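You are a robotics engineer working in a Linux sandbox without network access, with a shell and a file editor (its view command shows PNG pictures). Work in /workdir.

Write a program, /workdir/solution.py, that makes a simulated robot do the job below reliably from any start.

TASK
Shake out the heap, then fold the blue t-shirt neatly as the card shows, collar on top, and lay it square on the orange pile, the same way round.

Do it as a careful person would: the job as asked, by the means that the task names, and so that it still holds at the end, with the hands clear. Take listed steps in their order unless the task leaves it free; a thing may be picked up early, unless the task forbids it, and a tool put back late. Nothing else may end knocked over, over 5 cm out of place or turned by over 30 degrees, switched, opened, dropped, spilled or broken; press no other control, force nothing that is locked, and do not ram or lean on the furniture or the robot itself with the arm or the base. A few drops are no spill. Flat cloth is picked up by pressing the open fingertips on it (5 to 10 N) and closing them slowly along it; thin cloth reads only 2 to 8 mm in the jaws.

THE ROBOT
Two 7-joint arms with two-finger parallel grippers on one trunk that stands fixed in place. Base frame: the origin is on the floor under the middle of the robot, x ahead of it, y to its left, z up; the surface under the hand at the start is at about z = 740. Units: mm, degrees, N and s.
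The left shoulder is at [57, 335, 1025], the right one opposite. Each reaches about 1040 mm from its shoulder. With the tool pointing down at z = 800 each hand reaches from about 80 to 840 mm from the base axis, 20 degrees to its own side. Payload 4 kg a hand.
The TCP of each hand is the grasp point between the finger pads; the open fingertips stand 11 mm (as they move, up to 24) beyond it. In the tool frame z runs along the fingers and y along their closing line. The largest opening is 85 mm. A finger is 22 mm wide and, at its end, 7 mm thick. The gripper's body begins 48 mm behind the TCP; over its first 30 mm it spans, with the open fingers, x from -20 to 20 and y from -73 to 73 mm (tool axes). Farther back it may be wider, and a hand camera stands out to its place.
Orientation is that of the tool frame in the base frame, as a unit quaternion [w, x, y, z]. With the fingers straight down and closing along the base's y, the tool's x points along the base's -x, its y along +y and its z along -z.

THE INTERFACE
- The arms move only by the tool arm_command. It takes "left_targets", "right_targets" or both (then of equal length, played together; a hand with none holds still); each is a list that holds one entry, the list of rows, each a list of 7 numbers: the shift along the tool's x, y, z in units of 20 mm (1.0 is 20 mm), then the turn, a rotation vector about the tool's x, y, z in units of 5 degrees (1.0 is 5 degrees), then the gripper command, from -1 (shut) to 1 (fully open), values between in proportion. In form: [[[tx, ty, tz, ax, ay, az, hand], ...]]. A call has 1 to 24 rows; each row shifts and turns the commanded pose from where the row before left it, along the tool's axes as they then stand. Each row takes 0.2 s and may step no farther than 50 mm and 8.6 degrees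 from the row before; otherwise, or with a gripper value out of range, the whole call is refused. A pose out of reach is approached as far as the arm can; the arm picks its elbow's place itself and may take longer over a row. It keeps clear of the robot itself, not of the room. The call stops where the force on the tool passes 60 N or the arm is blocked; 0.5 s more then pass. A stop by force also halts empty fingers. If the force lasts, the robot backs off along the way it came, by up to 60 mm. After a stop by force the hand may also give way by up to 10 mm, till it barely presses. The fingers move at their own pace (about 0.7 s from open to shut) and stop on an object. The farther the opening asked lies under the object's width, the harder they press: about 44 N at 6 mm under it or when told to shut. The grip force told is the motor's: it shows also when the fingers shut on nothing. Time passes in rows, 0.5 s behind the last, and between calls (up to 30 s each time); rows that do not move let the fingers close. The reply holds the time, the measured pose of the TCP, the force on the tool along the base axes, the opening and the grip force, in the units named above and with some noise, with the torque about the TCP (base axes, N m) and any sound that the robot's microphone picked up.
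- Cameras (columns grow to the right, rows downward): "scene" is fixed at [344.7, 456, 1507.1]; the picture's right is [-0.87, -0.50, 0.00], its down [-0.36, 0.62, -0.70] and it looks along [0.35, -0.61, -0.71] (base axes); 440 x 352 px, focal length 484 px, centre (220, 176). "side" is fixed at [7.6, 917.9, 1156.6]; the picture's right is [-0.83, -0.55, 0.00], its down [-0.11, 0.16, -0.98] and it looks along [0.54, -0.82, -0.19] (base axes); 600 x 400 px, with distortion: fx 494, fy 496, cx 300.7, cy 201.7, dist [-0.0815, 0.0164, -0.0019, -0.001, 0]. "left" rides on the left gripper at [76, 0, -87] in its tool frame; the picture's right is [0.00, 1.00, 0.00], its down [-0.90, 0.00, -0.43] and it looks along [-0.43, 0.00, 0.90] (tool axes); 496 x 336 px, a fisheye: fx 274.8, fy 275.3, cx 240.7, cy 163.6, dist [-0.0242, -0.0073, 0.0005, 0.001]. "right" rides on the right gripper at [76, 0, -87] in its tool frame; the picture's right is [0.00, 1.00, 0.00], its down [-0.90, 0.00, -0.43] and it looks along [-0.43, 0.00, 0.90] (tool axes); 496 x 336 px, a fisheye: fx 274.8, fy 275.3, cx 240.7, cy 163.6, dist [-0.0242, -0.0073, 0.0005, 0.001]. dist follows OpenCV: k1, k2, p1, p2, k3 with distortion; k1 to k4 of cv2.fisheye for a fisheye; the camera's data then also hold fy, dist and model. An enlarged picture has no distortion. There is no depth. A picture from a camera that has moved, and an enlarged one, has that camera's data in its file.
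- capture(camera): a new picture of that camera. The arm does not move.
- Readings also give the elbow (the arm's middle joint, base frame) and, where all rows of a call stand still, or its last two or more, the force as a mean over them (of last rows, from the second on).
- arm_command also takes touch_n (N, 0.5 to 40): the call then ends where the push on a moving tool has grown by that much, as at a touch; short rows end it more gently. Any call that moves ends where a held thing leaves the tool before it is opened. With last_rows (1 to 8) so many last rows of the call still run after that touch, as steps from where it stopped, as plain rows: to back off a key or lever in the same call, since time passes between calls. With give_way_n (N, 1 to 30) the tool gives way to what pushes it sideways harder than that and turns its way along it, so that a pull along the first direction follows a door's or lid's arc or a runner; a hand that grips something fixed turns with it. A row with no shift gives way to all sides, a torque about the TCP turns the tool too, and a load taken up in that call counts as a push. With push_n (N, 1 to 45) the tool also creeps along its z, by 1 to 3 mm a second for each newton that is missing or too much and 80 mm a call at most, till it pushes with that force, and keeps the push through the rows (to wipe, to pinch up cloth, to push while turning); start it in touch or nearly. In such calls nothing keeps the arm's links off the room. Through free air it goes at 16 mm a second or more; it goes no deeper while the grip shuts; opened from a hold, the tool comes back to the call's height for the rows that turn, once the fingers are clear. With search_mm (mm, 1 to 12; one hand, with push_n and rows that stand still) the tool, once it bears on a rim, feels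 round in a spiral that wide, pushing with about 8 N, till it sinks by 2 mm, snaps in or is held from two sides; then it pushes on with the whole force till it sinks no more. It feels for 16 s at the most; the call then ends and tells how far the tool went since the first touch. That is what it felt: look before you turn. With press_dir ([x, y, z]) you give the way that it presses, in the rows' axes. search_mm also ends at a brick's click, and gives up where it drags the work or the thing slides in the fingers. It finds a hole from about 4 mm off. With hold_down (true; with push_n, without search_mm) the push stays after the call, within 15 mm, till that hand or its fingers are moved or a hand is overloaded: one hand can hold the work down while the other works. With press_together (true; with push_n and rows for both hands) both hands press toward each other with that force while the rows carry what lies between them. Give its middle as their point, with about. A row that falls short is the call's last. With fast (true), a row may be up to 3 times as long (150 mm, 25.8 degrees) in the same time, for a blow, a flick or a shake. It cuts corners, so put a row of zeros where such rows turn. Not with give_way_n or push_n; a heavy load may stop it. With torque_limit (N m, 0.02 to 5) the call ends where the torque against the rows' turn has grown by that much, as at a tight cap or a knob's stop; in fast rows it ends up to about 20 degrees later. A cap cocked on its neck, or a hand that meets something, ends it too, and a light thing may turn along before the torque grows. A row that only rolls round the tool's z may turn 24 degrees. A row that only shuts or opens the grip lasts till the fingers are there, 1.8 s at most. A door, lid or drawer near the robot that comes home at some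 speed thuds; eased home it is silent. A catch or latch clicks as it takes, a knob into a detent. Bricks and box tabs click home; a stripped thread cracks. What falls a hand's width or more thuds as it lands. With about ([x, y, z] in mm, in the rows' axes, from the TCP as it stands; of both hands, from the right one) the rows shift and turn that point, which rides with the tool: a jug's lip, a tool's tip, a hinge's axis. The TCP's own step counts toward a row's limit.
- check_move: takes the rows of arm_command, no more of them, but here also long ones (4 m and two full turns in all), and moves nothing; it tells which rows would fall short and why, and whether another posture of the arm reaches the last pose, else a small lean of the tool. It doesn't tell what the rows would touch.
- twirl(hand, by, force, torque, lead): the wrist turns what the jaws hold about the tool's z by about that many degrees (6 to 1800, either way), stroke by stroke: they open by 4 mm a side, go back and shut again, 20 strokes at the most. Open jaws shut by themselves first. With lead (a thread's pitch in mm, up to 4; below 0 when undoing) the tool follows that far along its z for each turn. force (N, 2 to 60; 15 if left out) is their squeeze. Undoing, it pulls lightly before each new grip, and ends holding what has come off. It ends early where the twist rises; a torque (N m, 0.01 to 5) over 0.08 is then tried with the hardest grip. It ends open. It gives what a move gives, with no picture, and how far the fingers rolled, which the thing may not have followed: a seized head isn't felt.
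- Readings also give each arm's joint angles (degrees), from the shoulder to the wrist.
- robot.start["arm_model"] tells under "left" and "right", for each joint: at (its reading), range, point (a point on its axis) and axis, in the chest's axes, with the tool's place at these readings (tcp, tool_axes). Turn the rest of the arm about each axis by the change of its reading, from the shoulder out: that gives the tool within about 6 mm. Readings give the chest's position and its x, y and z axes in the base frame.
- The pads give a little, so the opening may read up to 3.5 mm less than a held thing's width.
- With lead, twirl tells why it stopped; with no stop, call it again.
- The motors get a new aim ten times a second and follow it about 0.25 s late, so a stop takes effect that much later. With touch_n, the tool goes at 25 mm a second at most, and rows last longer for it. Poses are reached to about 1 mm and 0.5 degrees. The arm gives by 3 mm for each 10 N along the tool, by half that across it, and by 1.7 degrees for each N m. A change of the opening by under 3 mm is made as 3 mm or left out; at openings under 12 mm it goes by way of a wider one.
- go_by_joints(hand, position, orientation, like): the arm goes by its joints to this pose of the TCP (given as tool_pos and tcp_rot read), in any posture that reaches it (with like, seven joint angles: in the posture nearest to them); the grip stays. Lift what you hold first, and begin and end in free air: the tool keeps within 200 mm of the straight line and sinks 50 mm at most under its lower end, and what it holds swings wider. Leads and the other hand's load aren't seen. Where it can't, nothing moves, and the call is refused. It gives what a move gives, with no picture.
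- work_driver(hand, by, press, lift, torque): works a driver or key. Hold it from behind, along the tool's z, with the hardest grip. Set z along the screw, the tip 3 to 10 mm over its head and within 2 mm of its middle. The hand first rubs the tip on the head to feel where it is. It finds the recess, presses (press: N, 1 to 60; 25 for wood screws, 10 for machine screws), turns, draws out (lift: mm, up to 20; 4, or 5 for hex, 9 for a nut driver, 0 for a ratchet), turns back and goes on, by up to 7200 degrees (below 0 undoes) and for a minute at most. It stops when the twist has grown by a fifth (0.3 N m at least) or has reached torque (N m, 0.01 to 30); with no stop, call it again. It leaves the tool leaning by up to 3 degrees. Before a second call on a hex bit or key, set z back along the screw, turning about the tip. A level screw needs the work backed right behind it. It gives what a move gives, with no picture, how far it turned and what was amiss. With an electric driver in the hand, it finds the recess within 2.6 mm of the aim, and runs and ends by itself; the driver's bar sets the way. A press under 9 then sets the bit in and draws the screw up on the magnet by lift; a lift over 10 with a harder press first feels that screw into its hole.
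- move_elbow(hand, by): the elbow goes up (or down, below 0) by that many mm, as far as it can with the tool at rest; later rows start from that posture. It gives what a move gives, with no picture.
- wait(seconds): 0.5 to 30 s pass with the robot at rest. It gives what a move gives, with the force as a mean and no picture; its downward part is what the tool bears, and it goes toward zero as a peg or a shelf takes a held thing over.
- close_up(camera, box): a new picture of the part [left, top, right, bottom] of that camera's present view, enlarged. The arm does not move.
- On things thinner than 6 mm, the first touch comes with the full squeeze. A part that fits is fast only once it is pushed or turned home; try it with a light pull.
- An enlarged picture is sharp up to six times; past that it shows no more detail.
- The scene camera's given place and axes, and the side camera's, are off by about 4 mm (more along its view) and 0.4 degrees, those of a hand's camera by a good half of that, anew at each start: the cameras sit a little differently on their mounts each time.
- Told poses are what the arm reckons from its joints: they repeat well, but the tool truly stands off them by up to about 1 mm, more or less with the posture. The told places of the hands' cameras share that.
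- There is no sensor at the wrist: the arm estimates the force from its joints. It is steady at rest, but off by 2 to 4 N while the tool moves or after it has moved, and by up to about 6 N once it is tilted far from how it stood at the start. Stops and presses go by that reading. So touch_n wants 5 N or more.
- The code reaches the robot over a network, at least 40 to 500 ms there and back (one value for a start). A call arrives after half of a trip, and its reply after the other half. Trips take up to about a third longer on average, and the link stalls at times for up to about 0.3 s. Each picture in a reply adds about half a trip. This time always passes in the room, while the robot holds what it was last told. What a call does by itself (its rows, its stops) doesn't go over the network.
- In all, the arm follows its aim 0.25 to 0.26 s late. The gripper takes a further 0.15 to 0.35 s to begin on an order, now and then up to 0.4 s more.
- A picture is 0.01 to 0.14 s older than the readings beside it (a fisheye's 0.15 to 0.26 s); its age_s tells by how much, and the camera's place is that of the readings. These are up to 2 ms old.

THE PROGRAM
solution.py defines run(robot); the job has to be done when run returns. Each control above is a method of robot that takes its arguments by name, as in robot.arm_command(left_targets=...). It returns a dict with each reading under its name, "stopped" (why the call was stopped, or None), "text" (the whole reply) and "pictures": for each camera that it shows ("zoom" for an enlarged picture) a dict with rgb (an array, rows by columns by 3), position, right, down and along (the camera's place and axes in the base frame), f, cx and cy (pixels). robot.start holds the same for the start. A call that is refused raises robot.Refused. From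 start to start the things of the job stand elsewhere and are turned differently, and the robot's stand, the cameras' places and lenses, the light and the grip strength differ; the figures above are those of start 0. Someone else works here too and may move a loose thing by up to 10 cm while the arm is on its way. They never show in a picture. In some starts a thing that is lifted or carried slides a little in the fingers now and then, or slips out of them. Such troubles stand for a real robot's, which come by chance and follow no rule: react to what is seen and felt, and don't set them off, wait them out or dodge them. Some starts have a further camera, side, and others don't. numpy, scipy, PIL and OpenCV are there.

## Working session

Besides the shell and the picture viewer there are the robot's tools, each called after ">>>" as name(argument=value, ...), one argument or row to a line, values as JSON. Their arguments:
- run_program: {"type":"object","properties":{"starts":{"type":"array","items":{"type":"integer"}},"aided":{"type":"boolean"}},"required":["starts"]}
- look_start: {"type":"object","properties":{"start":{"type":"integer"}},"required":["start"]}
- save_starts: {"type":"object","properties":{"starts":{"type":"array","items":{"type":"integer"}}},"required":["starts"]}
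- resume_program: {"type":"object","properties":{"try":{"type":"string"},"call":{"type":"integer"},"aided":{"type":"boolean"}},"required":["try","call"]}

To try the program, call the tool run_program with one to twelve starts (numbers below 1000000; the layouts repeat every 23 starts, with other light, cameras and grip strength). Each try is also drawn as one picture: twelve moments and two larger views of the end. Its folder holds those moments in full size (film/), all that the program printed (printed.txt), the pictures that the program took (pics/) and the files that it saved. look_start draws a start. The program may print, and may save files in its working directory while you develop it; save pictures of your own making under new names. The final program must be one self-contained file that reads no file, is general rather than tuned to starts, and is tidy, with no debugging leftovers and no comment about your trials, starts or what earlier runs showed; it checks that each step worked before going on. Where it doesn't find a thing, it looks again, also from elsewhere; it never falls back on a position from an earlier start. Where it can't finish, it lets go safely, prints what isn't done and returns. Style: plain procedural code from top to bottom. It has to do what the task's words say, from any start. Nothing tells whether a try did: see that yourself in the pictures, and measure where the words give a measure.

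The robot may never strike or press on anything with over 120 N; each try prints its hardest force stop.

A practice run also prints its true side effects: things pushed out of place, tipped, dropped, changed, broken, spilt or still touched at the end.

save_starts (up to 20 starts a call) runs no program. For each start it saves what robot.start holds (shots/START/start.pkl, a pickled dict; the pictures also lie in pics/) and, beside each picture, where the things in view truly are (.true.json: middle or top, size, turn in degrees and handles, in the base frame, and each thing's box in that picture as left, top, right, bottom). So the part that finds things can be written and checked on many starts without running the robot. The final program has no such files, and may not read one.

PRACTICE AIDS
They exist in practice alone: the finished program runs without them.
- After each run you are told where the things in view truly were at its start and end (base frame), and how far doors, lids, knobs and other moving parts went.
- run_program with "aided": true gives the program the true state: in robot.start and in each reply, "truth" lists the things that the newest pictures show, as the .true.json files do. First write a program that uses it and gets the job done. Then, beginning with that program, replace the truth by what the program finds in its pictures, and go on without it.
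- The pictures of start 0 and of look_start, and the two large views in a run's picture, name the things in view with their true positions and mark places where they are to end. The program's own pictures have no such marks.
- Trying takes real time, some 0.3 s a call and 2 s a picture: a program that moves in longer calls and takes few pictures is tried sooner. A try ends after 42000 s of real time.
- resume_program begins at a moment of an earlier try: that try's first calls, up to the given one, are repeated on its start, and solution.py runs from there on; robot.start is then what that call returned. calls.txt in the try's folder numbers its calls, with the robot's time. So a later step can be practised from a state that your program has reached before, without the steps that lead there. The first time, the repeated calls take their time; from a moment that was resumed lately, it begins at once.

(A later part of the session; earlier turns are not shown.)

View /tmp/a.png

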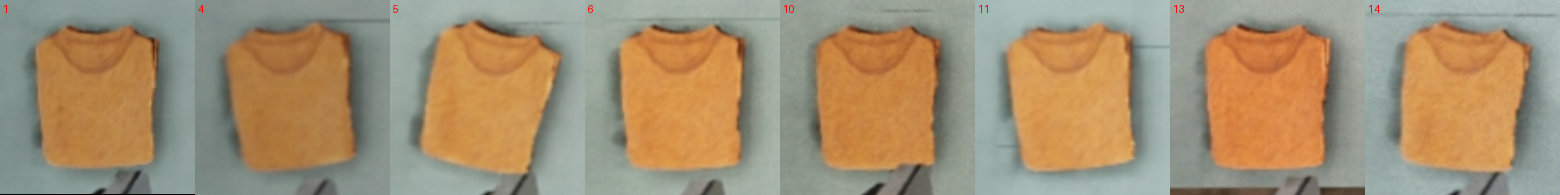

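```bash
cd /workdir/dev; ls; ls p; cat build.sh; cat last.sh; cat p/1_arm.py
```

```text
base.py
build.sh
com.py
com2.py
e1.py
e10.py
e11.py
e12.py
e2.py
e3.py
e4.py
e5.py
e6.py
e7.py
e8.py
e9.py
end.py
fold.py
kin.py
last.sh
p
util.py
vis.py
1_arm.py
2_see.py
3_job.py
#!/bin/bash
cd /workdir/dev/p
if [ "$1" = final ]; then cat [1-3]_*.py | grep -v '#D$' > /workdir/solution.py; else cat [1-3]_*.py $1 > /workdir/solution.py; fi
python3 -m py_compile /workdir/solution.py && rm -rf /workdir/__pycache__; wc -l /workdir/solution.py
#!/bin/bash
# usage: last.sh cols width patterns...
cd /workdir/dev; date; d=$(ls -d ../runs/* | tail -1); echo $d; cut -c1-420 $d/log.txt; tail -1 $d/calls.txt; rm -f /tmp/a.png
c=$1; w=$2; shift 2
python3 - "$@" <<F
import sys
from util import *
show(int('$d'.split('/')[-1][:3]),sys.argv[1:],cols=$c,w=$w)
F
"""Shakes out the blue t-shirt, folds it as the card shows and lays it on the orange pile.

Lengths are in mm and angles in degrees, in the robot's base frame. A pose is the place of the
fingertips, the tool's rotation and the opening. An azimuth is counted from +x toward +y.
"""
import time  #D
import cv2
import numpy as np
from scipy.spatial.transform import Rotation

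HANDS = ('left', 'right')
OTHER = {'left': 'right', 'right': 'left'}
SIDE = {'left': 1.0, 'right': -1.0}
SHOULDER = {h: np.array([60.0, 335.0 * SIDE[h], 1025.0]) for h in HANDS}
UPPER_ARM, FOREARM, HAND = 421.0, 314.0, 333.5
TIP = 24.0                                # the shut fingertips stand this far beyond the TCP
POSTURE = [10, 15, -20, 55, 10, 100, -20]  # elbow up, hand camera on the far side
TABLE = 740.0
SHIRT_WIDTH, SHIRT_LENGTH = 315.0, 438.0   # the body, lying flat
VIEW_X, VIEW_Y, CELL = (120.0, 920.0), (-760.0, 640.0), 2.0  # the top view of the table

S = {}  # the robot, its latest readings and what has been measured of the room
T0 = time.time()  #D
def log(tag, *hs):  #D
    with open('log.txt', 'a') as f:  #D
        print(f"[{S['robot']._n} {S['t']:.0f}s {time.time()-T0:.0f}r] {tag}", *[f"{h[0]}:{np.round(tip(h)).astype(int).tolist()} F{S[h+'_wrist_force'][2]:.0f} w{S[h+'_grip_width']} j{np.round(S[h+'_joint angles']).astype(int).tolist()}".replace(', ', ',') for h in hs], file=f)  #D
def logtruth():  #D
    for t in S.get('truth') or []:  #D
        if 'blue' in t['name']: log(f"truth {np.array(t['own_corners'] + [t['neck']]).astype(int).tolist()} {t['lies_open']} top{t['top_z']}".replace(', ', ','))  #D
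def save(name, marks=()):  #D
    img = np.ascontiguousarray(S['img']).copy()  #D
    for m in marks: cv2.circle(img, tuple(int(v) for v in to_cell(np.asarray(m)[:2])), 4, (255, 0, 0), 1)  #D
    cv2.imwrite(f"v{S['seen']:03d}_{name}.png", img[..., ::-1]); cv2.imwrite(f"m{S['seen']:03d}.png", S['mask'].astype(np.uint8) * 255)  #D


# ---------------------------------------------------------------- geometry

def unit(v):
    return np.asarray(v, float) / max(np.linalg.norm(v), 1e-9)


def azimuth(v):
    return float(np.degrees(np.arctan2(v[1], v[0])))


def heading(az):
    return np.array([np.cos(np.radians(az)), np.sin(np.radians(az))])


def left_of(v):
    return np.array([-v[1], v[0]])


def wrap(angle, span=360.0):
    return (angle + span / 2) % span - span / 2


def above(xy, height):
    return np.array([xy[0], xy[1], TABLE + height])


def swing(R, toward, angle):
    """Swings the fingers up toward a level direction."""
    return Rotation.from_rotvec(np.radians(angle) * unit([toward[1], -toward[0], 0])).as_matrix() @ R


def tool(az, lean=0.0):
    """Fingers down with the camera toward an azimuth, then swung up toward the camera's side."""
    d = heading(az)
    return swing(np.array([[d[0], d[1], 0], [d[1], -d[0], 0], [0, 0, -1.0]]), d, lean)


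def camera_side(R):
    return azimuth(R[:2, 1]) + 90


def between(R, Q, share):
    return R @ Rotation.from_rotvec(share * Rotation.from_matrix(R.T @ Q).as_rotvec()).as_matrix()


def outward(h, p):
    return unit(np.asarray(p)[:2] - SHOULDER[h][:2])


def strain(h, p, R):
    """How far a pose is from those that the arm takes with its elbow up and its wrist bent down."""
    w = p - HAND * R[:, 2] - SHOULDER[h]
    span, level = np.linalg.norm(w), np.hypot(w[0], w[1])
    at_wrist = np.arccos(np.clip((FOREARM ** 2 + span ** 2 - UPPER_ARM ** 2) / (2 * FOREARM * span), -1, 1))
    forearm = np.arctan2(w[2], level) - at_wrist
    bend = wrap(np.degrees(forearm - np.arctan2(R[2, 2], R[:2, 2] @ w[:2] / level)))
    return max(span - 708, 275 - span, 165 - level, 3 * (14 - bend), 3 * (bend - 111), 0)


def reach(h, p, R, opening=None, lean=0):
    """The pose at p, leaning away from the shoulder by as near to the given angle as the arm allows."""
    leans = sorted(range(-40, 76), key=lambda a: abs(a - lean))
    return p, min((swing(R, outward(h, p), a) for a in leans), key=lambda Q: strain(h, p, Q)), opening


def lean_under(h, p, other):
    """The lean with which a hand at p keeps its wrist clear of the other arm, whose hand is at other."""
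    base = SHOULDER[OTHER[h]][:2]
    arm = np.asarray(other)[:2] - base
    along = (np.asarray(p)[:2] - base) @ unit(arm)
    aside = (np.asarray(p)[:2] - base) @ left_of(unit(arm)) * SIDE[h]
    return int(np.clip((260 - aside) / 8, 0, 30)) if along < np.linalg.norm(arm) - 100 else 0


def pinch_rotation(h, p, closing, camera=None, lean=0):
    """The rotation nearest to closing along a direction that reaches p with both fingertips level."""
    p, out = above(p, 0), outward(h, p)
    camera = azimuth(out) if camera is None else camera
    best = None
    for yaw in sorted(range(-90, 90, 10), key=abs):
        az = camera + wrap(azimuth(closing) + 90 + yaw - camera, 180)
        for angle in range(-40, 41, 2):
            R = tool(az, angle)
            lack = max(np.sin(np.radians(lean - 3)) - R[:2, 2] @ out, 0) if lean > 8 else 0
            cost = 10 * strain(h, p, R) + 600 * lack + abs(yaw) + 1.5 * abs(angle)
            if best is None or cost < best[0]:
                best = cost, R
    return best[1]


# ---------------------------------------------------------------- moving

def note(reply):
    S.update({k: v for k, v in reply.items() if k.startswith(HANDS)})
    S.update({k: v for k, v in reply.items() if k in ('t', 'truth')})  #D
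    return reply


def rotation(h):
    w, x, y, z = S[h + '_tcp_rot']
    return Rotation.from_quat([x, y, z, w]).as_matrix()


def tip(h):
    return np.array(S[h + '_tool_pos']) + TIP * rotation(h)[:, 2]


def holds(h):
    return 0.7 < S[h + '_grip_width'] < 30 and S['opening'][h] == 0


def move(legs, step=45.0, turn=8.0, pressing=False, **options):
    """Takes each hand through its list of (place, rotation, opening); None keeps what was before.

    Tells whether the hands got there. With pressing, they are meant to end against something.
    """
    now = {h: S['aim'].get(h) or (tip(h), rotation(h)) for h in legs}
    rows = {h: [] for h in legs}
    for goals in zip(*legs.values()):
        ends = {h: (now[h][0] if p is None else np.asarray(p, float), now[h][1] if R is None else R, w)
                for h, (p, R, w) in zip(legs, goals)}
        count = 1
        for h, (p, R, _) in ends.items():
            angle = np.degrees(Rotation.from_matrix(now[h][1].T @ R).magnitude())
            shift = np.linalg.norm(p - now[h][0]) + TIP * np.radians(angle)
            count = max(count, int(np.ceil(shift / step)), int(np.ceil(angle / turn)))
        for h, (p, R, w) in ends.items():
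            S['opening'][h] = S['opening'][h] if w is None else w
            p0, R0 = q, Q = now[h]
            for share in np.arange(1, count + 1) / count:
                q1, Q1 = p0 + share * (p - p0), between(R0, R, share)
                shift = Q.T @ (q1 - TIP * Q1[:, 2] - q + TIP * Q[:, 2])
                spin = np.degrees(Rotation.from_matrix(Q.T @ Q1).as_rotvec())
                rows[h].append([*(shift / 20).tolist(), *(spin / 5).tolist(), float(S['opening'][h] / 42.5 - 1)])
                q, Q = q1, Q1
            now[h] = p, R
    S['aim'] = {}
    for i in range(0, len(rows[next(iter(legs))]), 24):
        targets = {h + '_targets': [rows[h][i:i + 24]] for h in legs}
        reply = note(S['robot'].arm_command(**targets, **options))
        if reply['stopped'] or 'out of reach' in reply['text']:
            log('STOP ' + (reply['stopped'] or '')[:150] + ' '.join(l[:200] for l in reply['text'].split('\n') if 'out of reach' in l), *legs)  #D
            S['opening'].update({h: 0 if rows[h][i][6] == -1 else S[h + '_grip_width'] for h in legs})
            S['opening'] = {h: min(w, 85) for h, w in S['opening'].items()}
            return False
    if pressing:
        S['aim'] = now
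    return True


def look_pose(h):
    return np.array([450, 190 * SIDE[h] + S['middle'] / 2, 1267]), tool(0, 13), 85


def rest_pose(h):
    return np.array([440, 520 * SIDE[h], 1150]), tool(0, 15), 85


def go_home(h):
    """Goes by the joints to the look pose, in the usual posture."""
    ahead = np.array([600, 380 * SIDE[h], 1080]), tool(0, 30), 85
    for way in ([look_pose(h)], [ahead, look_pose(h)], [rest_pose(h), look_pose(h)]):
        try:
            for p, R, _ in way:
                x, y, z, w = Rotation.from_matrix(R).as_quat().tolist()
                note(S['robot'].go_by_joints(hand=h, position=(p - TIP * R[:, 2]).tolist(),
                                             orientation=[w, x, y, z], like=POSTURE))
            log('home', h)  #D
            return
        except S['robot'].Refused:
            log('home refused', h)  #D
            continue


def go_look(hands=HANDS):
    """Takes empty hands up to where their cameras overlook the table."""
    legs = {}
    for h in hands:
        p, goal = tip(h), look_pose(h)
        if p[2] < 1000:
            halfway = np.array([490, (p[1] + goal[0][1]) / 2, 1020])
            legs[h] = [(p + [0, 0, 30], None, None), (halfway, tool(0, 5), None), goal]
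        else:
            legs[h] = [(None, None, None), (None, None, None), goal]
    if any(np.linalg.norm(tip(h) - look_pose(h)[0]) > 10 or S[h + '_grip_width'] < 80 for h in hands):
        move(legs, step=49, turn=8.5)
    for h in hands:
        j = S[h + '_joint angles']
        if j[1] < -8 or j[5] < 0 or max(abs(j[2]), abs(j[4]), abs(j[6])) > 100 or np.linalg.norm(tip(h) - look_pose(h)[0]) > 20:
            go_home(h)


def pinch(grips, also=None):
    """Presses the fingertips on the cloth and shuts them along it. Tells whether each hand holds cloth.

    grips: hand -> (place where the fingers are to meet, rotation, opening, offset of the open jaws'
    middle from that place). With an offset of half the opening one finger stays where it was set down.
    """
    legs = {}
    for h, (p, R, opening, offset) in grips.items():
        corner = 5 * abs(R[2, 0]) + 6 * (1 + R[2, 2])
        p, start = np.array([*p[:2], p[2] - 2 + corner]), np.array([*offset, 0])
        now = tip(h)
        halfway = np.array([*(p[:2] + now[:2]) / 2, min(now[2], 1010)])
        legs[h] = [(halfway, between(rotation(h), R, 0.5), opening), (p + start + [0, 0, 75], R, None)]
        legs[h] += [(p + start + [0, 0, z], None, None) for z in (12, 0, 0)]
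        for k, (shut, left) in enumerate(((0.7, 1), (0.4, 0.7), (0, 0.4), (0, 0), (0, 0)), 1):
            legs[h].append((p + left * start + [0, 0, 0.2 * k], None, shut * opening))
    for h, pose in (also or {}).items():
        legs[h] = [pose] * 10
    there = move(legs, step=49, turn=8.5, pressing=True)
    log('pinch', *grips)  #D
    return there and all(holds(h) for h in grips)


def let_go(hands, opening=30):
    """Opens the fingers where they are and draws them back."""
    legs = {h: [(tip(h) + [0, 0, 0.2 * k], None, opening) for k in range(1, 5)] for h in hands}
    for h in hands:
        legs[h].append((tip(h) - 42 * rotation(h)[:, 2], None, None))
    S['aim'] = {}
    move(legs, step=22)
    S['dropped'] = [tip(h)[:2] for h in hands]


def put_down():
    """After a miss or a slip: lowers whatever is still held onto the middle of the table and lets go."""
    held = [h for h in HANDS if holds(h)]
    log('put_down', *HANDS)  #D
    if held and max(tip(h)[2] for h in held) > TABLE + 30:
        empty = [h for h in HANDS if h not in held and tip(h)[2] < 1100]
        if empty:
            let_go(empty)
            go_look(empty)
        legs = {}
        for h in held:
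            goal = np.array([S['near'] + 230, S['middle'] + 110 * SIDE[h]])
            R = tool(camera_side(rotation(h)))
            legs[h] = [reach(h, above(goal, max(tip(h)[2] - TABLE, 80)), R), reach(h, above(goal, 35), R)]
        move(legs)
    low = [h for h in HANDS if S['opening'][h] == 0 or tip(h)[2] < TABLE + 100]
    if low:
        let_go(low)
```

```bash
cd /workdir/dev; cat p/2_see.py; cat util.py
```

```text
# ---------------------------------------------------------------- seeing

def capture(camera):
    return note(S['robot'].capture(camera=camera))['pictures'][camera]


def project(picture, points):
    """The pixels of points in a hand camera's fisheye picture."""
    rel = np.asarray(points, float) - picture['position']
    x, y, z = rel @ picture['right'], rel @ picture['down'], rel @ picture['along']
    r = np.maximum(np.hypot(x, y), 1e-9)
    angle = np.arctan2(r, z)
    scale = angle * np.polyval([*picture['dist'][3::-1], 1], np.minimum(angle ** 2, 2.5)) / r
    return np.stack([picture['cx'] + picture['f'] * x * scale, picture['cy'] + picture['fy'] * y * scale], -1)


def to_xy(cell):
    cell = np.asarray(cell, float)
    return np.stack([VIEW_X[1] - cell[..., 1] * CELL, VIEW_Y[1] - cell[..., 0] * CELL], -1)


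def to_cell(xy):
    xy = np.asarray(xy, float)
    return np.stack([(VIEW_Y[1] - xy[..., 1]) / CELL, (VIEW_X[1] - xy[..., 0]) / CELL], -1)


def sample(image, xy):
    cell = np.rint(to_cell(xy)).astype(int)
    return image[np.clip(cell[..., 1], 0, image.shape[0] - 1), np.clip(cell[..., 0], 0, image.shape[1] - 1)]


def top_view(h, z):
    """A hand camera's picture redrawn as seen from above at height z, and which cells of it are seen."""
    picture = capture(h)
    x, y = np.meshgrid(np.arange(VIEW_X[1], VIEW_X[0], -CELL), np.arange(VIEW_Y[1], VIEW_Y[0], -CELL), indexing='ij')
    pixel = project(picture, np.stack([x, y, np.full_like(x, z)], -1)).astype(np.float32)
    rgb = np.ascontiguousarray(picture['rgb'])
    image = cv2.remap(rgb, pixel[..., 0], pixel[..., 1], cv2.INTER_LINEAR)
    seen = ((pixel > 1) & (pixel < np.array(rgb.shape[1::-1]) - 2)).all(-1).astype(np.uint8)
    eye = np.asarray(picture['position'], float)
    for side in (-1, 1):
        finger = [[a, side * b, c] for a in (-13, 13) for b, c in ((40, -10), (54, -10), (36, -60), (76, -60))]
        ray = tip(h) + np.array(finger) @ rotation(h).T - eye
        shadow = eye + ray * ((z - eye[2]) / ray[:, 2:])
        cv2.fillConvexPoly(seen, cv2.convexHull(to_cell(shadow[:, :2]).astype(np.int32)), 0)
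    return image, seen > 0


def morph(mask, operation, radius):
    size = 2 * int(round(radius / CELL)) + 1
    disc = cv2.getStructuringElement(cv2.MORPH_ELLIPSE, (size, size))
    return cv2.morphologyEx(mask.astype(np.uint8), operation, disc) > 0


def largest(mask):
    """The largest patch of a mask, with its holes filled."""
    contours = cv2.findContours(mask.astype(np.uint8), cv2.RETR_EXTERNAL, cv2.CHAIN_APPROX_NONE)[0]
    patch = np.zeros(mask.shape, np.uint8)
    if contours:
        cv2.drawContours(patch, [max(contours, key=cv2.contourArea)], -1, 1, -1)
    return patch > 0


def outline(mask):
    contours = cv2.findContours(mask.astype(np.uint8), cv2.RETR_EXTERNAL, cv2.CHAIN_APPROX_NONE)[0]
    return to_xy(max(contours, key=len)[:, 0])


def points(mask):
    return to_xy(np.argwhere(mask)[:, ::-1])


def area(mask):
    return float(mask.sum()) * CELL ** 2


def distance_to(mask):
    return CELL * cv2.distanceTransform((~mask).astype(np.uint8), cv2.DIST_L2, 5)


def tints(image, blur=0.7):
    """Blue and green against red, counted from the table's own tint."""
    level = np.log(cv2.GaussianBlur(image.astype(np.float32), (0, 0), blur) + 6)
    blue, green = level[..., 2] - level[..., 0], level[..., 1] - level[..., 0]
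    table = (image.min(2) > 70) & (np.abs(blue - 0.08) < 0.2) & (green > 0.02) & (green < 0.2)
    if not table.any():
        return blue, green
    return blue - np.median(blue[table]), green - np.median(green[table])


def shirt_in(image):
    """The masks of the blue shirt and of the yellow print on its front."""
    blue, green = tints(image)
    cloth = (blue > 0.25) & (image[..., 2] > 25) & S['room']
    core = largest(morph(cloth, cv2.MORPH_OPEN, 3))
    yellow = (blue < -0.45) & (green > -0.2) & (image[..., 0] > 90) & (distance_to(core) < 50)
    yellow = morph(yellow, cv2.MORPH_OPEN, 3)
    patches = cv2.connectedComponents(morph(core | yellow, cv2.MORPH_CLOSE, 4).astype(np.uint8))[1]
    shirt = largest(np.isin(patches, np.unique(patches[core])) & (patches > 0))
    return shirt, yellow & shirt


def pile_in(image):
    blue, green = tints(image)
    return largest(morph((blue < -0.6) & (green < -0.27) & S['room'], cv2.MORPH_OPEN, 6))


def table_in(image):
    blue, green = tints(image, 1.4)
    light = image.mean(2)
    mask = (green > -0.05) & (green < 0.2) & (np.abs(blue) < 0.17) & (light > 45)
    mask &= (light > 0.5 * np.median(light[mask])) | (green > 0.02)
    return morph(mask, cv2.MORPH_OPEN, 10)


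def look(height=3.0, hands=HANDS):
    """The shirt's mask, where the cameras agree on it, or None where it is not found even on a second look."""
    go_look(hands)
    for again in (False, True):
        if again:
            move({h: [(look_pose(h)[0] + [30, 90 * SIDE[h], -40], tool(0, 22), 85)] for h in hands})
        views = [top_view(h, TABLE + height) for h in hands]
        found = [shirt_in(image) for image, _ in views]
        mask = np.any([shirt for shirt, _ in found], 0)
        for (shirt, _), (_, seen) in zip(found, views):
            mask &= shirt | ~seen
        mask = largest(morph(mask, cv2.MORPH_OPEN, 2))
        S['print'] = max(area(yellow & mask) for _, yellow in found)
        S['seen'] = S['robot']._n; S['mask'] = mask; k = int(to_cell([0, S['middle']])[0]); S['img'] = np.concatenate([views[0][0][:, :k], views[-1][0][:, k:]], 1); logtruth()  #D
        if area(mask) > 8000:
            return mask
    return None


def box_of(mask, az):
    """Middle, azimuth, length and width of a squarish patch whose length runs near an azimuth."""
    cloud = points(mask)
    for _ in range(3):
        along, across = cloud @ heading(az), cloud @ left_of(heading(az))
        ends = np.percentile(along, [0.2, 99.8])
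        stations = np.linspace(ends[0] + 30, ends[1] - 30, 12)
        bands = [across[np.abs(along - s) < 4] for s in stations]
        edges = np.array([[band.min(), band.max()] if band.size else [0, 0] for band in bands])
        slope, offset = np.polyfit(stations - ends.mean(), edges.mean(1), 1)
        middle = ends.mean() * heading(az) + offset * left_of(heading(az))
        az += np.degrees(np.arctan(slope))
    return dict(middle=middle, az=az, length=np.ptp(ends) + CELL, width=np.median(np.ptp(edges, axis=1)))


def profile(mask, origin, az, stations):
    """Where a patch begins and ends across an azimuth (left is positive), at stations along it."""
    across = np.arange(-520, 520.1, 1.0)
    inside = sample(mask, origin + np.asarray(stations, float)[:, None, None] * heading(az) + across[:, None] * left_of(heading(az)))
    return np.where(inside, across, 999).min(1), np.where(inside, across, -999).max(1)


def find_hem(mask):
    """The hem, as a straight edge between two square corners, and how the shirt lies behind it; or None."""
    half = SHIRT_WIDTH / 2
    off_edge = np.minimum(distance_to(mask) + distance_to(~mask), 30)
    edge = np.array([[0, u] for u in np.linspace(-half + 15, half - 15, 13)]
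                    + [[-s, side * half] for s in range(20, 141, 20) for side in (-1, 1)])
    inner = np.array([[-s, u] for s in (35, 130) for u in (-110, 0, 110)])
    best = (np.inf, None, None)
    places = outline(mask)[::2]
    for az in np.arange(-180, 180, 2.0):
        axes = np.array([heading(az), left_of(heading(az))])
        misfit = sample(off_edge, places[:, None] + edge @ axes).mean(1)
        misfit += 30 * (1 - sample(mask, places[:, None] + inner @ axes).mean(1))
        if misfit.min() < best[0]:
            best = misfit.min(), places[misfit.argmin()], az
    misfit, hem, az = best
    log(f'hem misfit {misfit:.1f} az {az}')  #D
    if misfit > 9:
        return None
    return dict(hem=hem, az=az, misfit=misfit)


def measure(mask, shirt):
    """Sets a found hem square to the shirt's sides and adds the measures of the shirt behind it."""
    hem, az = shirt['hem'], shirt['az']
    stations = -np.arange(30.0, 231, 10)
    right, left = profile(mask, hem, az, stations)
    good = (np.abs(left - right - SHIRT_WIDTH) < 25) & (np.abs(left + right) < 40)
    if good.sum() > 8:
        slope, offset = np.polyfit(stations[good], (left + right)[good] / 2, 1)
        hem, az = hem + offset * left_of(heading(az)), az + np.degrees(np.arctan(slope))
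    across = np.arange(-130.0, 131, 10)
    low, high = profile(mask, hem, az + 90, across)
    hem, low, high = hem - np.median(low) * heading(az), low - np.median(low), high - np.median(low)
    right, left = profile(mask, hem, az, -np.arange(20.0, 241, 10))
    sleeves = profile(mask, hem, az, -np.arange(270.0, 371, 5))
    shirt.update(hem=hem, az=wrap(az), length=high[np.abs(across) <= 80].max(), hem_waves=np.abs(low).max(),
                 side_waves=max(np.abs(left - SHIRT_WIDTH / 2).max(), np.abs(right + SHIRT_WIDTH / 2).max()),
                 shoulders=(high[-3], high[2]), sleeves=(sleeves[1].max(), -sleeves[0].min()), face_up=S['print'] > 1200)
    log('measure ' + ' '.join(f'{k}={np.round(v, 0).tolist() if k != "face_up" else v}' for k, v in shirt.items()))  #D
    return shirt


def survey():
    """Finds the table's edges, the card's foot and the pile. Tells whether they were found."""
    for h in HANDS:
        go_home(h)
    go_look()
    S['room'] = True
    images = [top_view(h, TABLE)[0] for h in HANDS]
    move({h: [(look_pose(h)[0], tool(0, 28), 85)] for h in HANDS})
    images += [top_view(h, TABLE)[0] for h in HANDS]
    table = largest(np.any([table_in(image) for image in images], 0))
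    if area(table) < 200000:
        return False
    S['near'] = np.median(profile(table, [0, 0], -90, np.arange(-150, 351, 10.0))[0])
    S['right'] = np.median(profile(table, [0, 0], 0, S['near'] + np.arange(100, 401, 10.0))[0])
    S['room'] = morph(table, cv2.MORPH_DILATE, 60)
    pile = pile_in(images[0])
    if area(pile) < 15000:
        pile = pile_in(images[2])
    if area(pile) < 15000:
        return False
    note_pile(pile)
    table |= shirt_in(images[2])[0] | shirt_in(images[3])[0]
    free = largest(morph(table, cv2.MORPH_CLOSE, 8))
    ys = S['middle'] + np.arange(-200, 251, 10.0)
    S['far'] = min(np.percentile(profile(free, [0, 0], -90, -ys)[1], 8), S['near'] + 600)
    log(f"survey near {S['near']} right {S['right']} far {S['far']} middle {S['middle']:.0f} fold_y {S['fold_y']:.0f}")  #D
    S['seen'] = 0; S['img'] = images[2]; S['mask'] = free; save('survey')  #D
    return True


def note_pile(mask):
    """Shares out the free part of the table, which ends at the pile."""
    cloud = points(mask)
    S['pile_gap'] = distance_to(mask)
    S['pile_place'] = cloud.mean(0)
    S['pile_edge'] = cloud[:, 1].min()
    S['middle'] = (S['right'] + S['pile_edge']) / 2
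    S['fold_y'] = min(S['pile_edge'] - 300, 0)


def measure_pile():
    """Looks at the pile from above; its collar is at the narrow end. Returns its box, or None."""
    for shift in (0, 50):
        go_over_pile(shift)
        mask = pile_in(top_view('left', S['pile_top'] - 6)[0])
        if area(mask) < 25000:
            continue
        note_pile(mask)
        corners = cv2.boxPoints(cv2.minAreaRect(outline(mask).astype(np.float32)))
        pile = box_of(mask, azimuth(max(corners[1] - corners[0], corners[2] - corners[1], key=np.linalg.norm)))
        inset = pile['length'] / 2 - np.array([6, 9, 12])
        right, left = profile(mask, pile['middle'], pile['az'], np.concatenate([inset, -inset]))
        widths = np.maximum(left - right, 0)
        pile['az'] = wrap(pile['az'] + (180 if widths[:3].sum() > widths[3:].sum() else 0))
        log(f"pile {pile} {widths}")  #D
        return pile
    return None


def go_over_pile(shift=0):
    x, y = S['pile_place']
    goal = np.array([max(x, 440) + 30 + shift, y, S['pile_top'] + 325]), tool(0, 8), 85
    legs = [goal]
    if tip('left')[2] < 950:
        legs = [(tip('left') + [0, 0, 30], None, None), (goal[0] - [0, 0, 130], tool(0), None), goal]
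    move({'left': legs})


def feel_pile():
    """The height of the pile's top, by touch."""
    x, y = S['pile_place']
    move({'left': [(np.array([x + 20, y, 1000]), tool(0), 30), reach('left', above((x, y), 110), tool(0))]})
    move({'left': [(above((x, y), 0), None, None)]}, step=10, touch_n=7)
    log('felt', 'left')  #D
    return tip('left')[2]


import sys,json,glob,os
import numpy as np
from PIL import Image, ImageDraw
sys.path.insert(0,'/workdir/dev')
def load(f):
    f=f.replace('.png','')
    p=json.load(open(f+'.json'))
    for k in('position','right','down','along'):p[k]=np.array(p[k],float)
    p['rgb']=np.array(Image.open(f+'.png').convert('RGB'))
    return p
def sheet(items,cols=3,w=496,out='/tmp/a.png',labels=None):
    ims=[]
    for k,i in enumerate(items):
        lab=labels[k] if labels else (os.path.basename(i) if isinstance(i,str) else '')
        im=Image.open(i).convert('RGB') if isinstance(i,str) else Image.fromarray(i).convert('RGB')
        im=im.resize((w,int(im.height*w/im.width)),Image.LANCZOS)
        ImageDraw.Draw(im).text((3,3),str(lab),fill=(255,0,0))
        ims.append(im)
    rows=[ims[i:i+cols] for i in range(0,len(ims),cols)]
    o=Image.new('RGB',(min(cols,len(ims))*w,sum(max(i.height for i in r) for r in rows)));y=0
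    for r in rows:
        for k,i in enumerate(r):o.paste(i,(k*w,y))
        y+=max(i.height for i in r)
    o.save(out)
def pics(run,pat='*'):
    d=glob.glob(f'/workdir/runs/{int(run):03d}_*')[0]
    return sorted(glob.glob(f'{d}/pics/{pat}.png'))
import cv2
def grid(im,x=(100,1100),y=(-800,900),res=2.0,d=100):
    im=im.copy()
    for X in range(int(np.ceil(x[0]/d)*d),int(x[1]),d):
        r=int((x[1]-X)/res);im[r:r+1,::3]=(255,0,0);cv2.putText(im,str(X),(2,r-2),0,.35,(255,0,0))
    for Y in range(int(np.ceil(y[0]/d)*d),int(y[1]),d):
        c=int((y[1]-Y)/res);im[::3,c:c+1]=(255,0,0);cv2.putText(im,str(Y),(c+2,10),0,.35,(255,0,0))
    return im
def rundirs(run):
    return sorted(glob.glob(f'/workdir/runs/{int(run):03d}_*'),key=lambda d:int(d.split('start')[-1].split('_')[0]))
def views(run,keys,cols=None,w=240,starts=None,half=200):
    L=[];N=[]
    for d in rundirs(run):
        s=int(d.split('start')[-1].split('_')[0])
        if starts and s not in starts: continue
        yc=-110
        try: yc=[float(l.split('r: [')[1].split(',')[1]) for l in open(d+'/log.txt') if 'home r' in l][0]
        except Exception: pass
        for k in keys:
            f=sorted(glob.glob(f'{d}/v*_{k}.png'));c=int((640-yc)/2)
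            L.append(np.array(Image.open(f[-1]))[60:370,c-half:c+half] if f else np.zeros((310,2*half,3),np.uint8));N.append(f'{s}{k}')
    sheet(L,cols=cols or len(keys),w=w,labels=N)
def show(run,pats,cols=3,w=520):
    d=rundirs(run)[0];L=[]
    for p in pats:L+=sorted(glob.glob(f'{d}/{p}.png'))
    sheet(L,cols=cols,w=w)
```

```bash
cd /workdir/dev; cat p/3_job.py
```

```text
# ---------------------------------------------------------------- spreading the shirt

def on_surface(xy, layers=2):
    """The point at which fingers meet the cloth, on the table or on the pile."""
    z = S['pile_top'] if sample(S['pile_gap'], xy) < 12 else TABLE
    return np.array([xy[0], xy[1], z + 0.35 * (layers - 2)])


def can_pinch(h, xy):
    return ((xy[..., 0] > S['near'] + 12) & (xy[..., 0] < S['far'] + 5) & (xy[..., 1] > S['right'] + 12)
            & (np.linalg.norm(xy - SHOULDER[h][:2], axis=-1) < 915))


def tip_grip(h, mask, p, other=None, turn=0.0):
    """A grip across a pointed end of the cloth."""
    cloud = points(mask)
    out = unit(p - cloud[np.linalg.norm(cloud - p, axis=1) < 50].mean(0))
    p = p - (15 + 5 * min(S['misses'], 3)) * out
    lean = 0 if other is None else lean_under(h, p, other)
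    R = pinch_rotation(h, p, left_of(out), azimuth(outward(h, p)) - turn / 2, lean)
    return on_surface(p), R, 40, np.zeros(2)


def edge_grip(mask, p, R, out, layers=2):
    """A grip with one finger on the cloth at p and the other set down beyond the edge."""
    steps = np.arange(0.0, 41)
    way = unit(R[:2, 1]) * np.sign(R[:2, 1] @ out)
    inside = sample(mask, p + steps[:, None] * way)
    opening = float(np.clip(steps[inside].max(initial=0) + 14, 30, 50))
    return on_surface(p, layers), R, opening, way * opening / 2


def try_pinch(grips, also=None):
    if pinch(grips, also):
        S['misses'] = 0
        return True
    S['misses'] += 1
    put_down()
    return False


def carry(legs, **options):
    """Moves the hands that hold the cloth. Where one loses it or is stopped, puts it down."""
    if move(legs, **options) and all(holds(h) for h in legs):
        return True
    put_down()
    return False


def hang_and_drag(mask, p, shake):
    """Lets the shirt hang from the right hand and draws it out across the table."""
    grip = tip_grip('right', mask, p)
    save('tail', [grip[0]])  #D
    if not try_pinch({'right': grip}, {'left': rest_pose('left')}):
        return False
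    end = np.array([S['near'] + 190, S['right'] + 60])
    top, R = above([600, end[1] + 590], 570), tool(45, 60)
    if not carry({'right': [reach('right', tip('right') + [0, 0, 130], rotation('right')), (top, R, None)]}):
        return False
    if shake:
        jerks = [(top + [0, 0, z], None, None) for z in (70, 70, 0, 0) * 3]
        if not carry({'right': jerks}, step=100, fast=True):
            return False
    log('hang', 'right')  #D
    return carry({'right': [reach('right', above(end, 22), tool(45))]}, step=49)


def farthest(h, mask, origin):
    edge = outline(mask)
    return edge[np.argmax(np.linalg.norm(edge - origin, axis=1) - 1000 * ~can_pinch(h, edge))]


def protrusion(mask, edge):
    return sample(distance_to(morph(mask, cv2.MORPH_OPEN, 30)), edge).clip(0, 100)


def shake_out():
    """Hangs the shirt from one end after the other, and then from both. Tells whether that was done."""
    mask = look()
    if mask is None:
        return False
    edge = outline(mask)
    score = protrusion(mask, edge) + 0.3 * np.linalg.norm(edge - points(mask).mean(0), axis=1)
    score -= 1000 * ~can_pinch('right', edge) + np.maximum(edge[:, 0] - S['far'] + 30, 0)
    if not hang_and_drag(mask, edge[score.argmax()], shake=True):
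        return False
    let_go(['right'], 45)
    mask = look()
    if mask is None or not hang_and_drag(mask, farthest('right', mask, S['dropped'][0]), shake=True):
        return False
    for _ in range(3):
        mask = look(hands=['left'])
        if mask is None:
            break
        grip = tip_grip('left', mask, farthest('left', mask, tip('right')[:2]))
        save('diag', [grip[0]])  #D
        if pinch({'left': grip}):
            S['misses'] = 0
            return stretch_and_lay(S['near'] + 115)
        S['misses'] += 1
        let_go(['left'])
    put_down()
    return False


def held_pair():
    """The middle and the span of the two hands' grips, and the line between them as an azimuth."""
    left, right = tip('left')[:2], tip('right')[:2]
    return (left + right) / 2, np.linalg.norm(left - right), azimuth(left - right)


def pair_legs(stations):
    """Legs for both hands from stations of (middle, height, azimuth from right to left hand, span)."""
    line = held_pair()[2]
    legs = {h: [] for h in HANDS}
    for middle, height, az, span in stations:
        place = {h: above(middle + SIDE[h] * span / 2 * heading(az), height) for h in HANDS}
        for h in HANDS:
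            R = tool(camera_side(rotation(h)) + az - line)
            legs[h].append(reach(h, place[h], R, lean=lean_under(h, place[h], place[OTHER[h]])))
    return legs


def descent(start, end, height, az, span):
    """Stations on which hanging cloth trails out smoothly behind the hands."""
    shares = ((0.3, 0.8), (0.65, 0.48), (0.93, 0.11), (1, 0))
    return [(start + (end - start) * ahead, 10 + (height - 10) * up, az, span) for ahead, up in shares]


def stretch_and_lay(end_x):
    """Lifts the cloth with both hands, draws it taut between them and lays it down toward the robot."""
    middle, span, line = held_pair()
    start, end = np.array([min(735, S['far'] - 10), S['middle']]), np.array([end_x, S['middle']])
    span = max(min(span - 15, 480), 230)
    if not carry(pair_legs([(middle, 130, line, span), (start, 410, 90, span)])):
        return False
    move({h: [(above(start + [0, 285 * SIDE[h]], 410), None, None)] for h in HANDS}, step=20, touch_n=6)
    log('stretched', *HANDS)  #D
    capture('scene')  #D
    if not all(holds(h) for h in HANDS):
        put_down()
        return False
    span = held_pair()[1] - 28
    if not carry(pair_legs([(start, 370, 90, span)] + descent(start, end, 370, 90, span))):
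        return False
    log('laid', *HANDS)  #D
    let_go(HANDS)
    return True


def sleeve_tips(mask, ends):
    """With the shirt doubled along its diagonal: the tip that stands out from the fold, and the end farther from it."""
    edge = outline(mask)
    edge = edge[can_pinch('left', edge) | can_pinch('right', edge)]
    along = unit(ends[0] - ends[1])
    ends = [edge[np.argmax(edge @ along)], edge[np.argmin(edge @ along)]]
    off_fold = np.abs((edge - ends[0]) @ left_of(unit(ends[0] - ends[1])))
    free = edge[np.argmax(off_fold + 1.5 * protrusion(mask, edge))]
    end = max(ends, key=lambda p: np.linalg.norm(p - free))
    nearby = edge[np.linalg.norm(edge - free, axis=1) < 70]
    return end, nearby[np.argmax(np.linalg.norm(nearby - end, axis=1))]


def hang_by_sleeves(mask, ends):
    right, left = sorted(sleeve_tips(mask, ends), key=lambda p: p[1])
    turn = wrap(90 - azimuth(left - right))
    grips = {'left': tip_grip('left', mask, left, right, turn), 'right': tip_grip('right', mask, right, left, turn)}
    save('pair', [g[0] for g in grips.values()])  #D
    return np.linalg.norm(left - right) > 200 and try_pinch(grips) and stretch_and_lay(S['near'] + 140)


def corner_of(mask, near, out):
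    edge = outline(mask)
    gap = np.linalg.norm(edge - near, axis=1)
    edge = edge[gap < max(45, gap.min() + 10)]
    return edge[np.argmax(edge @ out)]


def hem_plans(shirt):
    """Ways to lay the shirt down by its hem, best first, as (hem's place, azimuth from collar to hem, turned over).

    The sleeves end spread on top when it is turned over, so that is how it comes to lie face down.
    """
    ahead = np.array([min(S['far'] - 42, max(S['near'] + 45, 285) + SHIRT_LENGTH), S['fold_y']])
    aside = np.array([S['near'] + 255, min(-260, S['pile_edge'] - 450)])
    aside[1] = max(aside[1], S['right'] + 50)
    if shirt['length'] < SHIRT_LENGTH - 45:
        return [(ahead, 0, False), (ahead, 0, True)]
    if shirt['face_up']:
        return [(ahead, 0, True), (aside, -90, False), (ahead, 0, False)]
    return [(aside, -90, True), (ahead, 0, False), (ahead, 0, True)]


def hang_by_hem(mask, shirt):
    """Lifts the shirt by the corners of its hem and lays it down flat. Tells whether that was done."""
    back, side = heading(shirt['az']), left_of(heading(shirt['az']))
    corners = {s: corner_of(mask, shirt['hem'] + s * side * SHIRT_WIDTH / 2, back + s * side) for s in (-1, 1)}
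    inset = 17 + 4 * min(S['misses'], 3)
    for goal, az, over in hem_plans(shirt):
        turn = wrap(az - shirt['az'] + 180 * over)
        if abs(turn) <= 115:
            break
    else:
        return False
    hand_side = 1 if heading(shirt['az'] + 90 + turn / 2)[1] > 0 else -1
    place = {h: corners[hand_side * SIDE[h]] - inset * (back + hand_side * SIDE[h] * side) for h in HANDS}
    grips = {}
    for h in HANDS:
        out = hand_side * SIDE[h] * side
        camera = (azimuth(outward(h, place[h])) + azimuth(outward(h, goal)) - turn) / 2
        R = pinch_rotation(h, place[h], out, camera, lean_under(h, place[h], place[OTHER[h]]))
        grips[h] = edge_grip(mask, place[h], R, out + back)
    save(f'hem{az}{"f" if over else "n"}', [g[0] for g in grips.values()])  #D
    if not all(can_pinch(h, place[h]) for h in HANDS) or not try_pinch(grips):
        return False
    middle, span, line = held_pair()
    span = min(span + 6, SHIRT_WIDTH - 2 * inset + 10)
    end = goal - (inset + 8) * heading(az)
    start = end - 465 * heading(az)
    start[0] = max(start[0], 235)
    peeled = middle - 0.7 * shirt['length'] * back
    peeled = np.clip(peeled, [380, -200], [600, 100])
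    stations = [(middle + 0.15 * (peeled - middle), 130, line, span),
                (middle + 0.6 * (peeled - middle), 290, line + 0.3 * turn, span),
                (peeled, 445, line + 0.6 * turn, span)]
    line += wrap(az + 90 - line - turn, 180) + turn
    stations.append((start, 440, line, span))
    if not carry(pair_legs(stations)):
        return False
    log('hung', *HANDS)  #D
    capture('left'); capture('scene')  #D
    if not carry(pair_legs(descent(start, end, 440, held_pair()[2] + wrap(line - held_pair()[2]), span))):
        return False
    log('laid', *HANDS)  #D
    let_go(HANDS)
    return True


def lies_ready(shirt):
    return (not shirt['face_up'] and abs(shirt['az']) < 15 and abs(shirt['length'] - SHIRT_LENGTH) < 20
            and shirt['hem_waves'] < 20 and shirt['side_waves'] < 22 and min(shirt['sleeves']) > 185
            and min(shirt['shoulders']) > SHIRT_LENGTH - 60)


def spread():
    """Brings the shaken-out shirt to lie flat and face down, its collar toward the robot. Returns its mask and measures."""
    ends, corner_tries = S['dropped'], 0
    for _ in range(11):
        mask = look()
        if mask is None:
            break
        shirt = find_hem(mask)
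        if shirt:
            shirt = measure(mask, shirt)
            if lies_ready(shirt):
                return mask, shirt
            if hang_by_hem(mask, shirt) or S['misses']:
                continue
        corner_tries += 1
        if corner_tries > 3:
            break
        if hang_by_sleeves(mask, ends):
            ends = S['dropped']
        elif not S['misses']:
            break
    return None, None


# ---------------------------------------------------------------- folding

def turn_over(targets, out, height, rise, tilt):
    """Carries the pinched points on an arc to their targets and lets go."""
    legs = {h: [] for h in targets}
    start = {h: tip(h)[:2] for h in targets}
    for angle in np.linspace(0, np.pi, 11)[1:]:
        share, place = angle / np.pi, {}
        for h, target in targets.items():
            way = target - start[h]
            place[h] = above(start[h] + way * (1 - np.cos(angle)) / 2,
                             height * share + rise * np.linalg.norm(way) / 2 * np.sin(angle))
        for h in targets:
            R = rotation(h)
            legs[h].append(reach(h, place[h], between(R, swing(tool(camera_side(R)), out, tilt), share) if tilt else R))
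    if not carry(legs):
        return False
    log('turned', *HANDS)  #D
    let_go(HANDS)
    return True


def fold_side(mask, shirt, side, line):
    """Folds one side and its sleeve in, over the line that lies so far out from the shirt's middle."""
    back, out = heading(shirt['az']), side * left_of(heading(shirt['az']))
    edge = outline(mask)
    from_hem = (shirt['hem'] - edge) @ back
    sleeve = edge[(from_hem > shirt['length'] - 140) & (from_hem < shirt['length'] - 65)]
    sleeve = sleeve[np.argmax(sleeve @ (out - 0.25 * back))]
    extra = 3 * min(S['misses'], 3)
    place = {'left': sleeve - (22 + extra) * unit(out - 0.3 * back),
             'right': corner_of(mask, shirt['hem'] + out * SHIRT_WIDTH / 2, out + back) - (16 + extra) * out - 17 * back}
    grips = {}
    for h in HANDS:
        R = pinch_rotation(h, place[h], out, lean=lean_under(h, place[h], place[OTHER[h]]) if side < 0 else 0)
        grips[h] = edge_grip(mask, place[h], R, out + (back if h == 'right' else -back) * 0.8)
    save('side', [g[0] for g in grips.values()])  #D
    if not try_pinch(grips):
        return False
    targets = {h: p - (2 * ((p - shirt['hem']) @ out - line) - 6) * out for h, p in place.items()}
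    return turn_over(targets, out, 10, 0.7, 20)


def fold_sides(mask, shirt, width):
    """Folds both sides in. Returns the mask of the strip, or None where it is not straight."""
    stations = -np.arange(15, shirt['length'] - 50, 10)
    line = width / 2 - 4
    for side in (1, -1):
        for _ in range(3):
            folded = fold_side(mask, shirt, side, line)
            mask = look(6)
            if mask is None:
                return None
            if folded or not S['misses']:
                break
        right, left = profile(mask, shirt['hem'], shirt['az'], stations)
        edge = left if side > 0 else -right
        log(f'side {side} line {line:.0f} left {left[::4].astype(int).tolist()} right {right[::4].astype(int).tolist()}')  #D
        if edge.max() > line + 30 or np.median(edge) < line - 25:
            save('badside')  #D
            return None
        line = width - np.median(edge) - 3
    return mask


def fold_hem_up(mask, az):
    """Brings the hem of the strip up to the collar. Tells whether that was done."""
    strip = box_of(mask, az)
    log(f'strip {strip}')  #D
    back, side = heading(strip['az']), left_of(heading(strip['az']))
    collar = strip['middle'] - back * strip['length'] / 2
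    right, left = profile(mask, strip['middle'], strip['az'], [strip['length'] / 2 - 30])
    grips, targets = {}, {}
    for h, across in (('left', left[0] - 28), ('right', right[0] + 28)):
        end = -profile(mask, strip['middle'], strip['az'] + 90, [across])[0][0]
        p = strip['middle'] + across * side + (end - 28 - 3 * min(S['misses'], 2)) * back
        if h == 'left':
            rotations = [tool(strip['az'] + a, lean) for a, lean in ((-70, 20), (-65, 25), (-55, 28), (-45, 32), (-40, 38))]
        else:
            rotations = [tool(strip['az'] - 90, -12), tool(strip['az'] - 105, -15), tool(strip['az'] - 120, -20)]
        rotations = [swing(R, -R[:2, 1] * np.sign(R[:2, 1] @ back), 3) for R in rotations]
        grips[h] = edge_grip(mask, p, min(rotations, key=lambda R: strain(h, above(p, 0), R)), back, 4)
        targets[h] = collar + 32 * back + SIDE[h] * (left[0] - right[0] - 56) / 2 * side
    save('half', [g[0] for g in grips.values()])  #D
    return try_pinch(grips) and turn_over(targets, back, 18, 0.75, 0)


def fold(mask, shirt, pile):
    """Folds the flat shirt as the card shows. Returns the packet's mask and box, or None twice."""
    mask = fold_sides(mask, shirt, pile['width'] + 6)
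    if mask is None:
        return None, None
    for _ in range(3):
        folded = fold_hem_up(mask, shirt['az'])
        mask = look(10)
        if mask is None:
            return None, None
        if folded or not S['misses']:
            break
    packet = box_of(mask, shirt['az'])
    log(f'packet {packet}')  #D
    save('packet')  #D
    if abs(packet['length'] - pile['length']) > 30 or abs(packet['width'] - pile['width']) > 30:
        return None, None
    return mask, packet


# ---------------------------------------------------------------- stacking

def lay_on_pile(mask, packet, pile):
    """Lifts the packet by its fold and trails it onto the pile, which turns it face up."""
    back = heading(packet['az'])
    p = packet['middle'] + back * (packet['length'] / 2 - 28 - 3 * min(S['misses'], 2))
    R = swing(tool(packet['az'] - 90), -back, 4)
    R = min((swing(R, heading(packet['az'] - 90), a) for a in range(0, 37, 2)), key=lambda Q: strain('left', above(p, 0), Q))
    go_look(['left'])
    if not try_pinch({'left': edge_grip(mask, p, R, back, 8)}, {'right': rest_pose('right')}):
        return False
    head, rise = heading(pile['az']), S['pile_top'] - TABLE
    end = pile['middle'] - head * (packet['length'] / 2 - 24)
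    upright, turned = tool(packet['az'] - 90), tool(wrap(pile['az'] - 90))
    lift = [reach('left', above(p - back * s, z), upright) for s, z in ((20, 90), (90, 200), (60, rise + 250))]
    if not carry({'left': lift + [reach('left', above(end + 248 * head, rise + 228), turned)] * 4}, step=40):
        return False
    trail = [reach('left', above(end + s * head, rise + z), turned) for s, z in ((188, 180), (88, 115), (18, 45), (0, 12))]
    if not carry({'left': trail}, step=23):
        return False
    let_go(['left'], 36)
    flat = tool(pile['az'])
    pat = [reach('left', above(end - 4 * head, rise + z), flat, 85) for z in (70, 70, 35, 15, -7, -7, 70)]
    move({'left': pat})
    return True


def check_stack(pile):
    go_over_pile()
    image = top_view('left', S['pile_top'] + 10)[0]
    mask, yellow = shirt_in(image)
    S['seen'] = S['robot']._n; S['mask'] = mask; S['img'] = image; logtruth(); save('end')  #D
    c = pile['middle']; uv = project(capture('left'), [[c[0] + a * 160, c[1] + b * 160, 795] for a in (-1, 0, 1) for b in (-1, 0, 1)]); S['robot'].close_up(camera='left', box=[int(v) for v in (*np.maximum(uv.min(0), 0), *np.minimum(uv.max(0), [496, 336]))])  #D
    if area(mask) < 8000:
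        return False
    log(f"stack {box_of(mask, pile['az'])} print {area(yellow)}")  #D
    return True


def run(robot):
    S.update(robot=robot, aim={}, opening={h: 85 for h in HANDS}, middle=0.0, misses=0)
    note(robot.start)
    if not survey():
        print('Not done: the table or the pile was not found.')
        return
    S['pile_top'] = feel_pile()
    pile = measure_pile()
    for _ in range(8):
        if S['t'] > 480: break  #D
        if not shake_out():
            continue
        mask, shirt = spread()
        if shirt is None:
            continue
        mask, packet = fold(mask, shirt, pile)
        if packet is None:
            continue
        pile = measure_pile() or pile
        if lay_on_pile(mask, packet, pile) and check_stack(pile):
            return
    print('Not done.')
```

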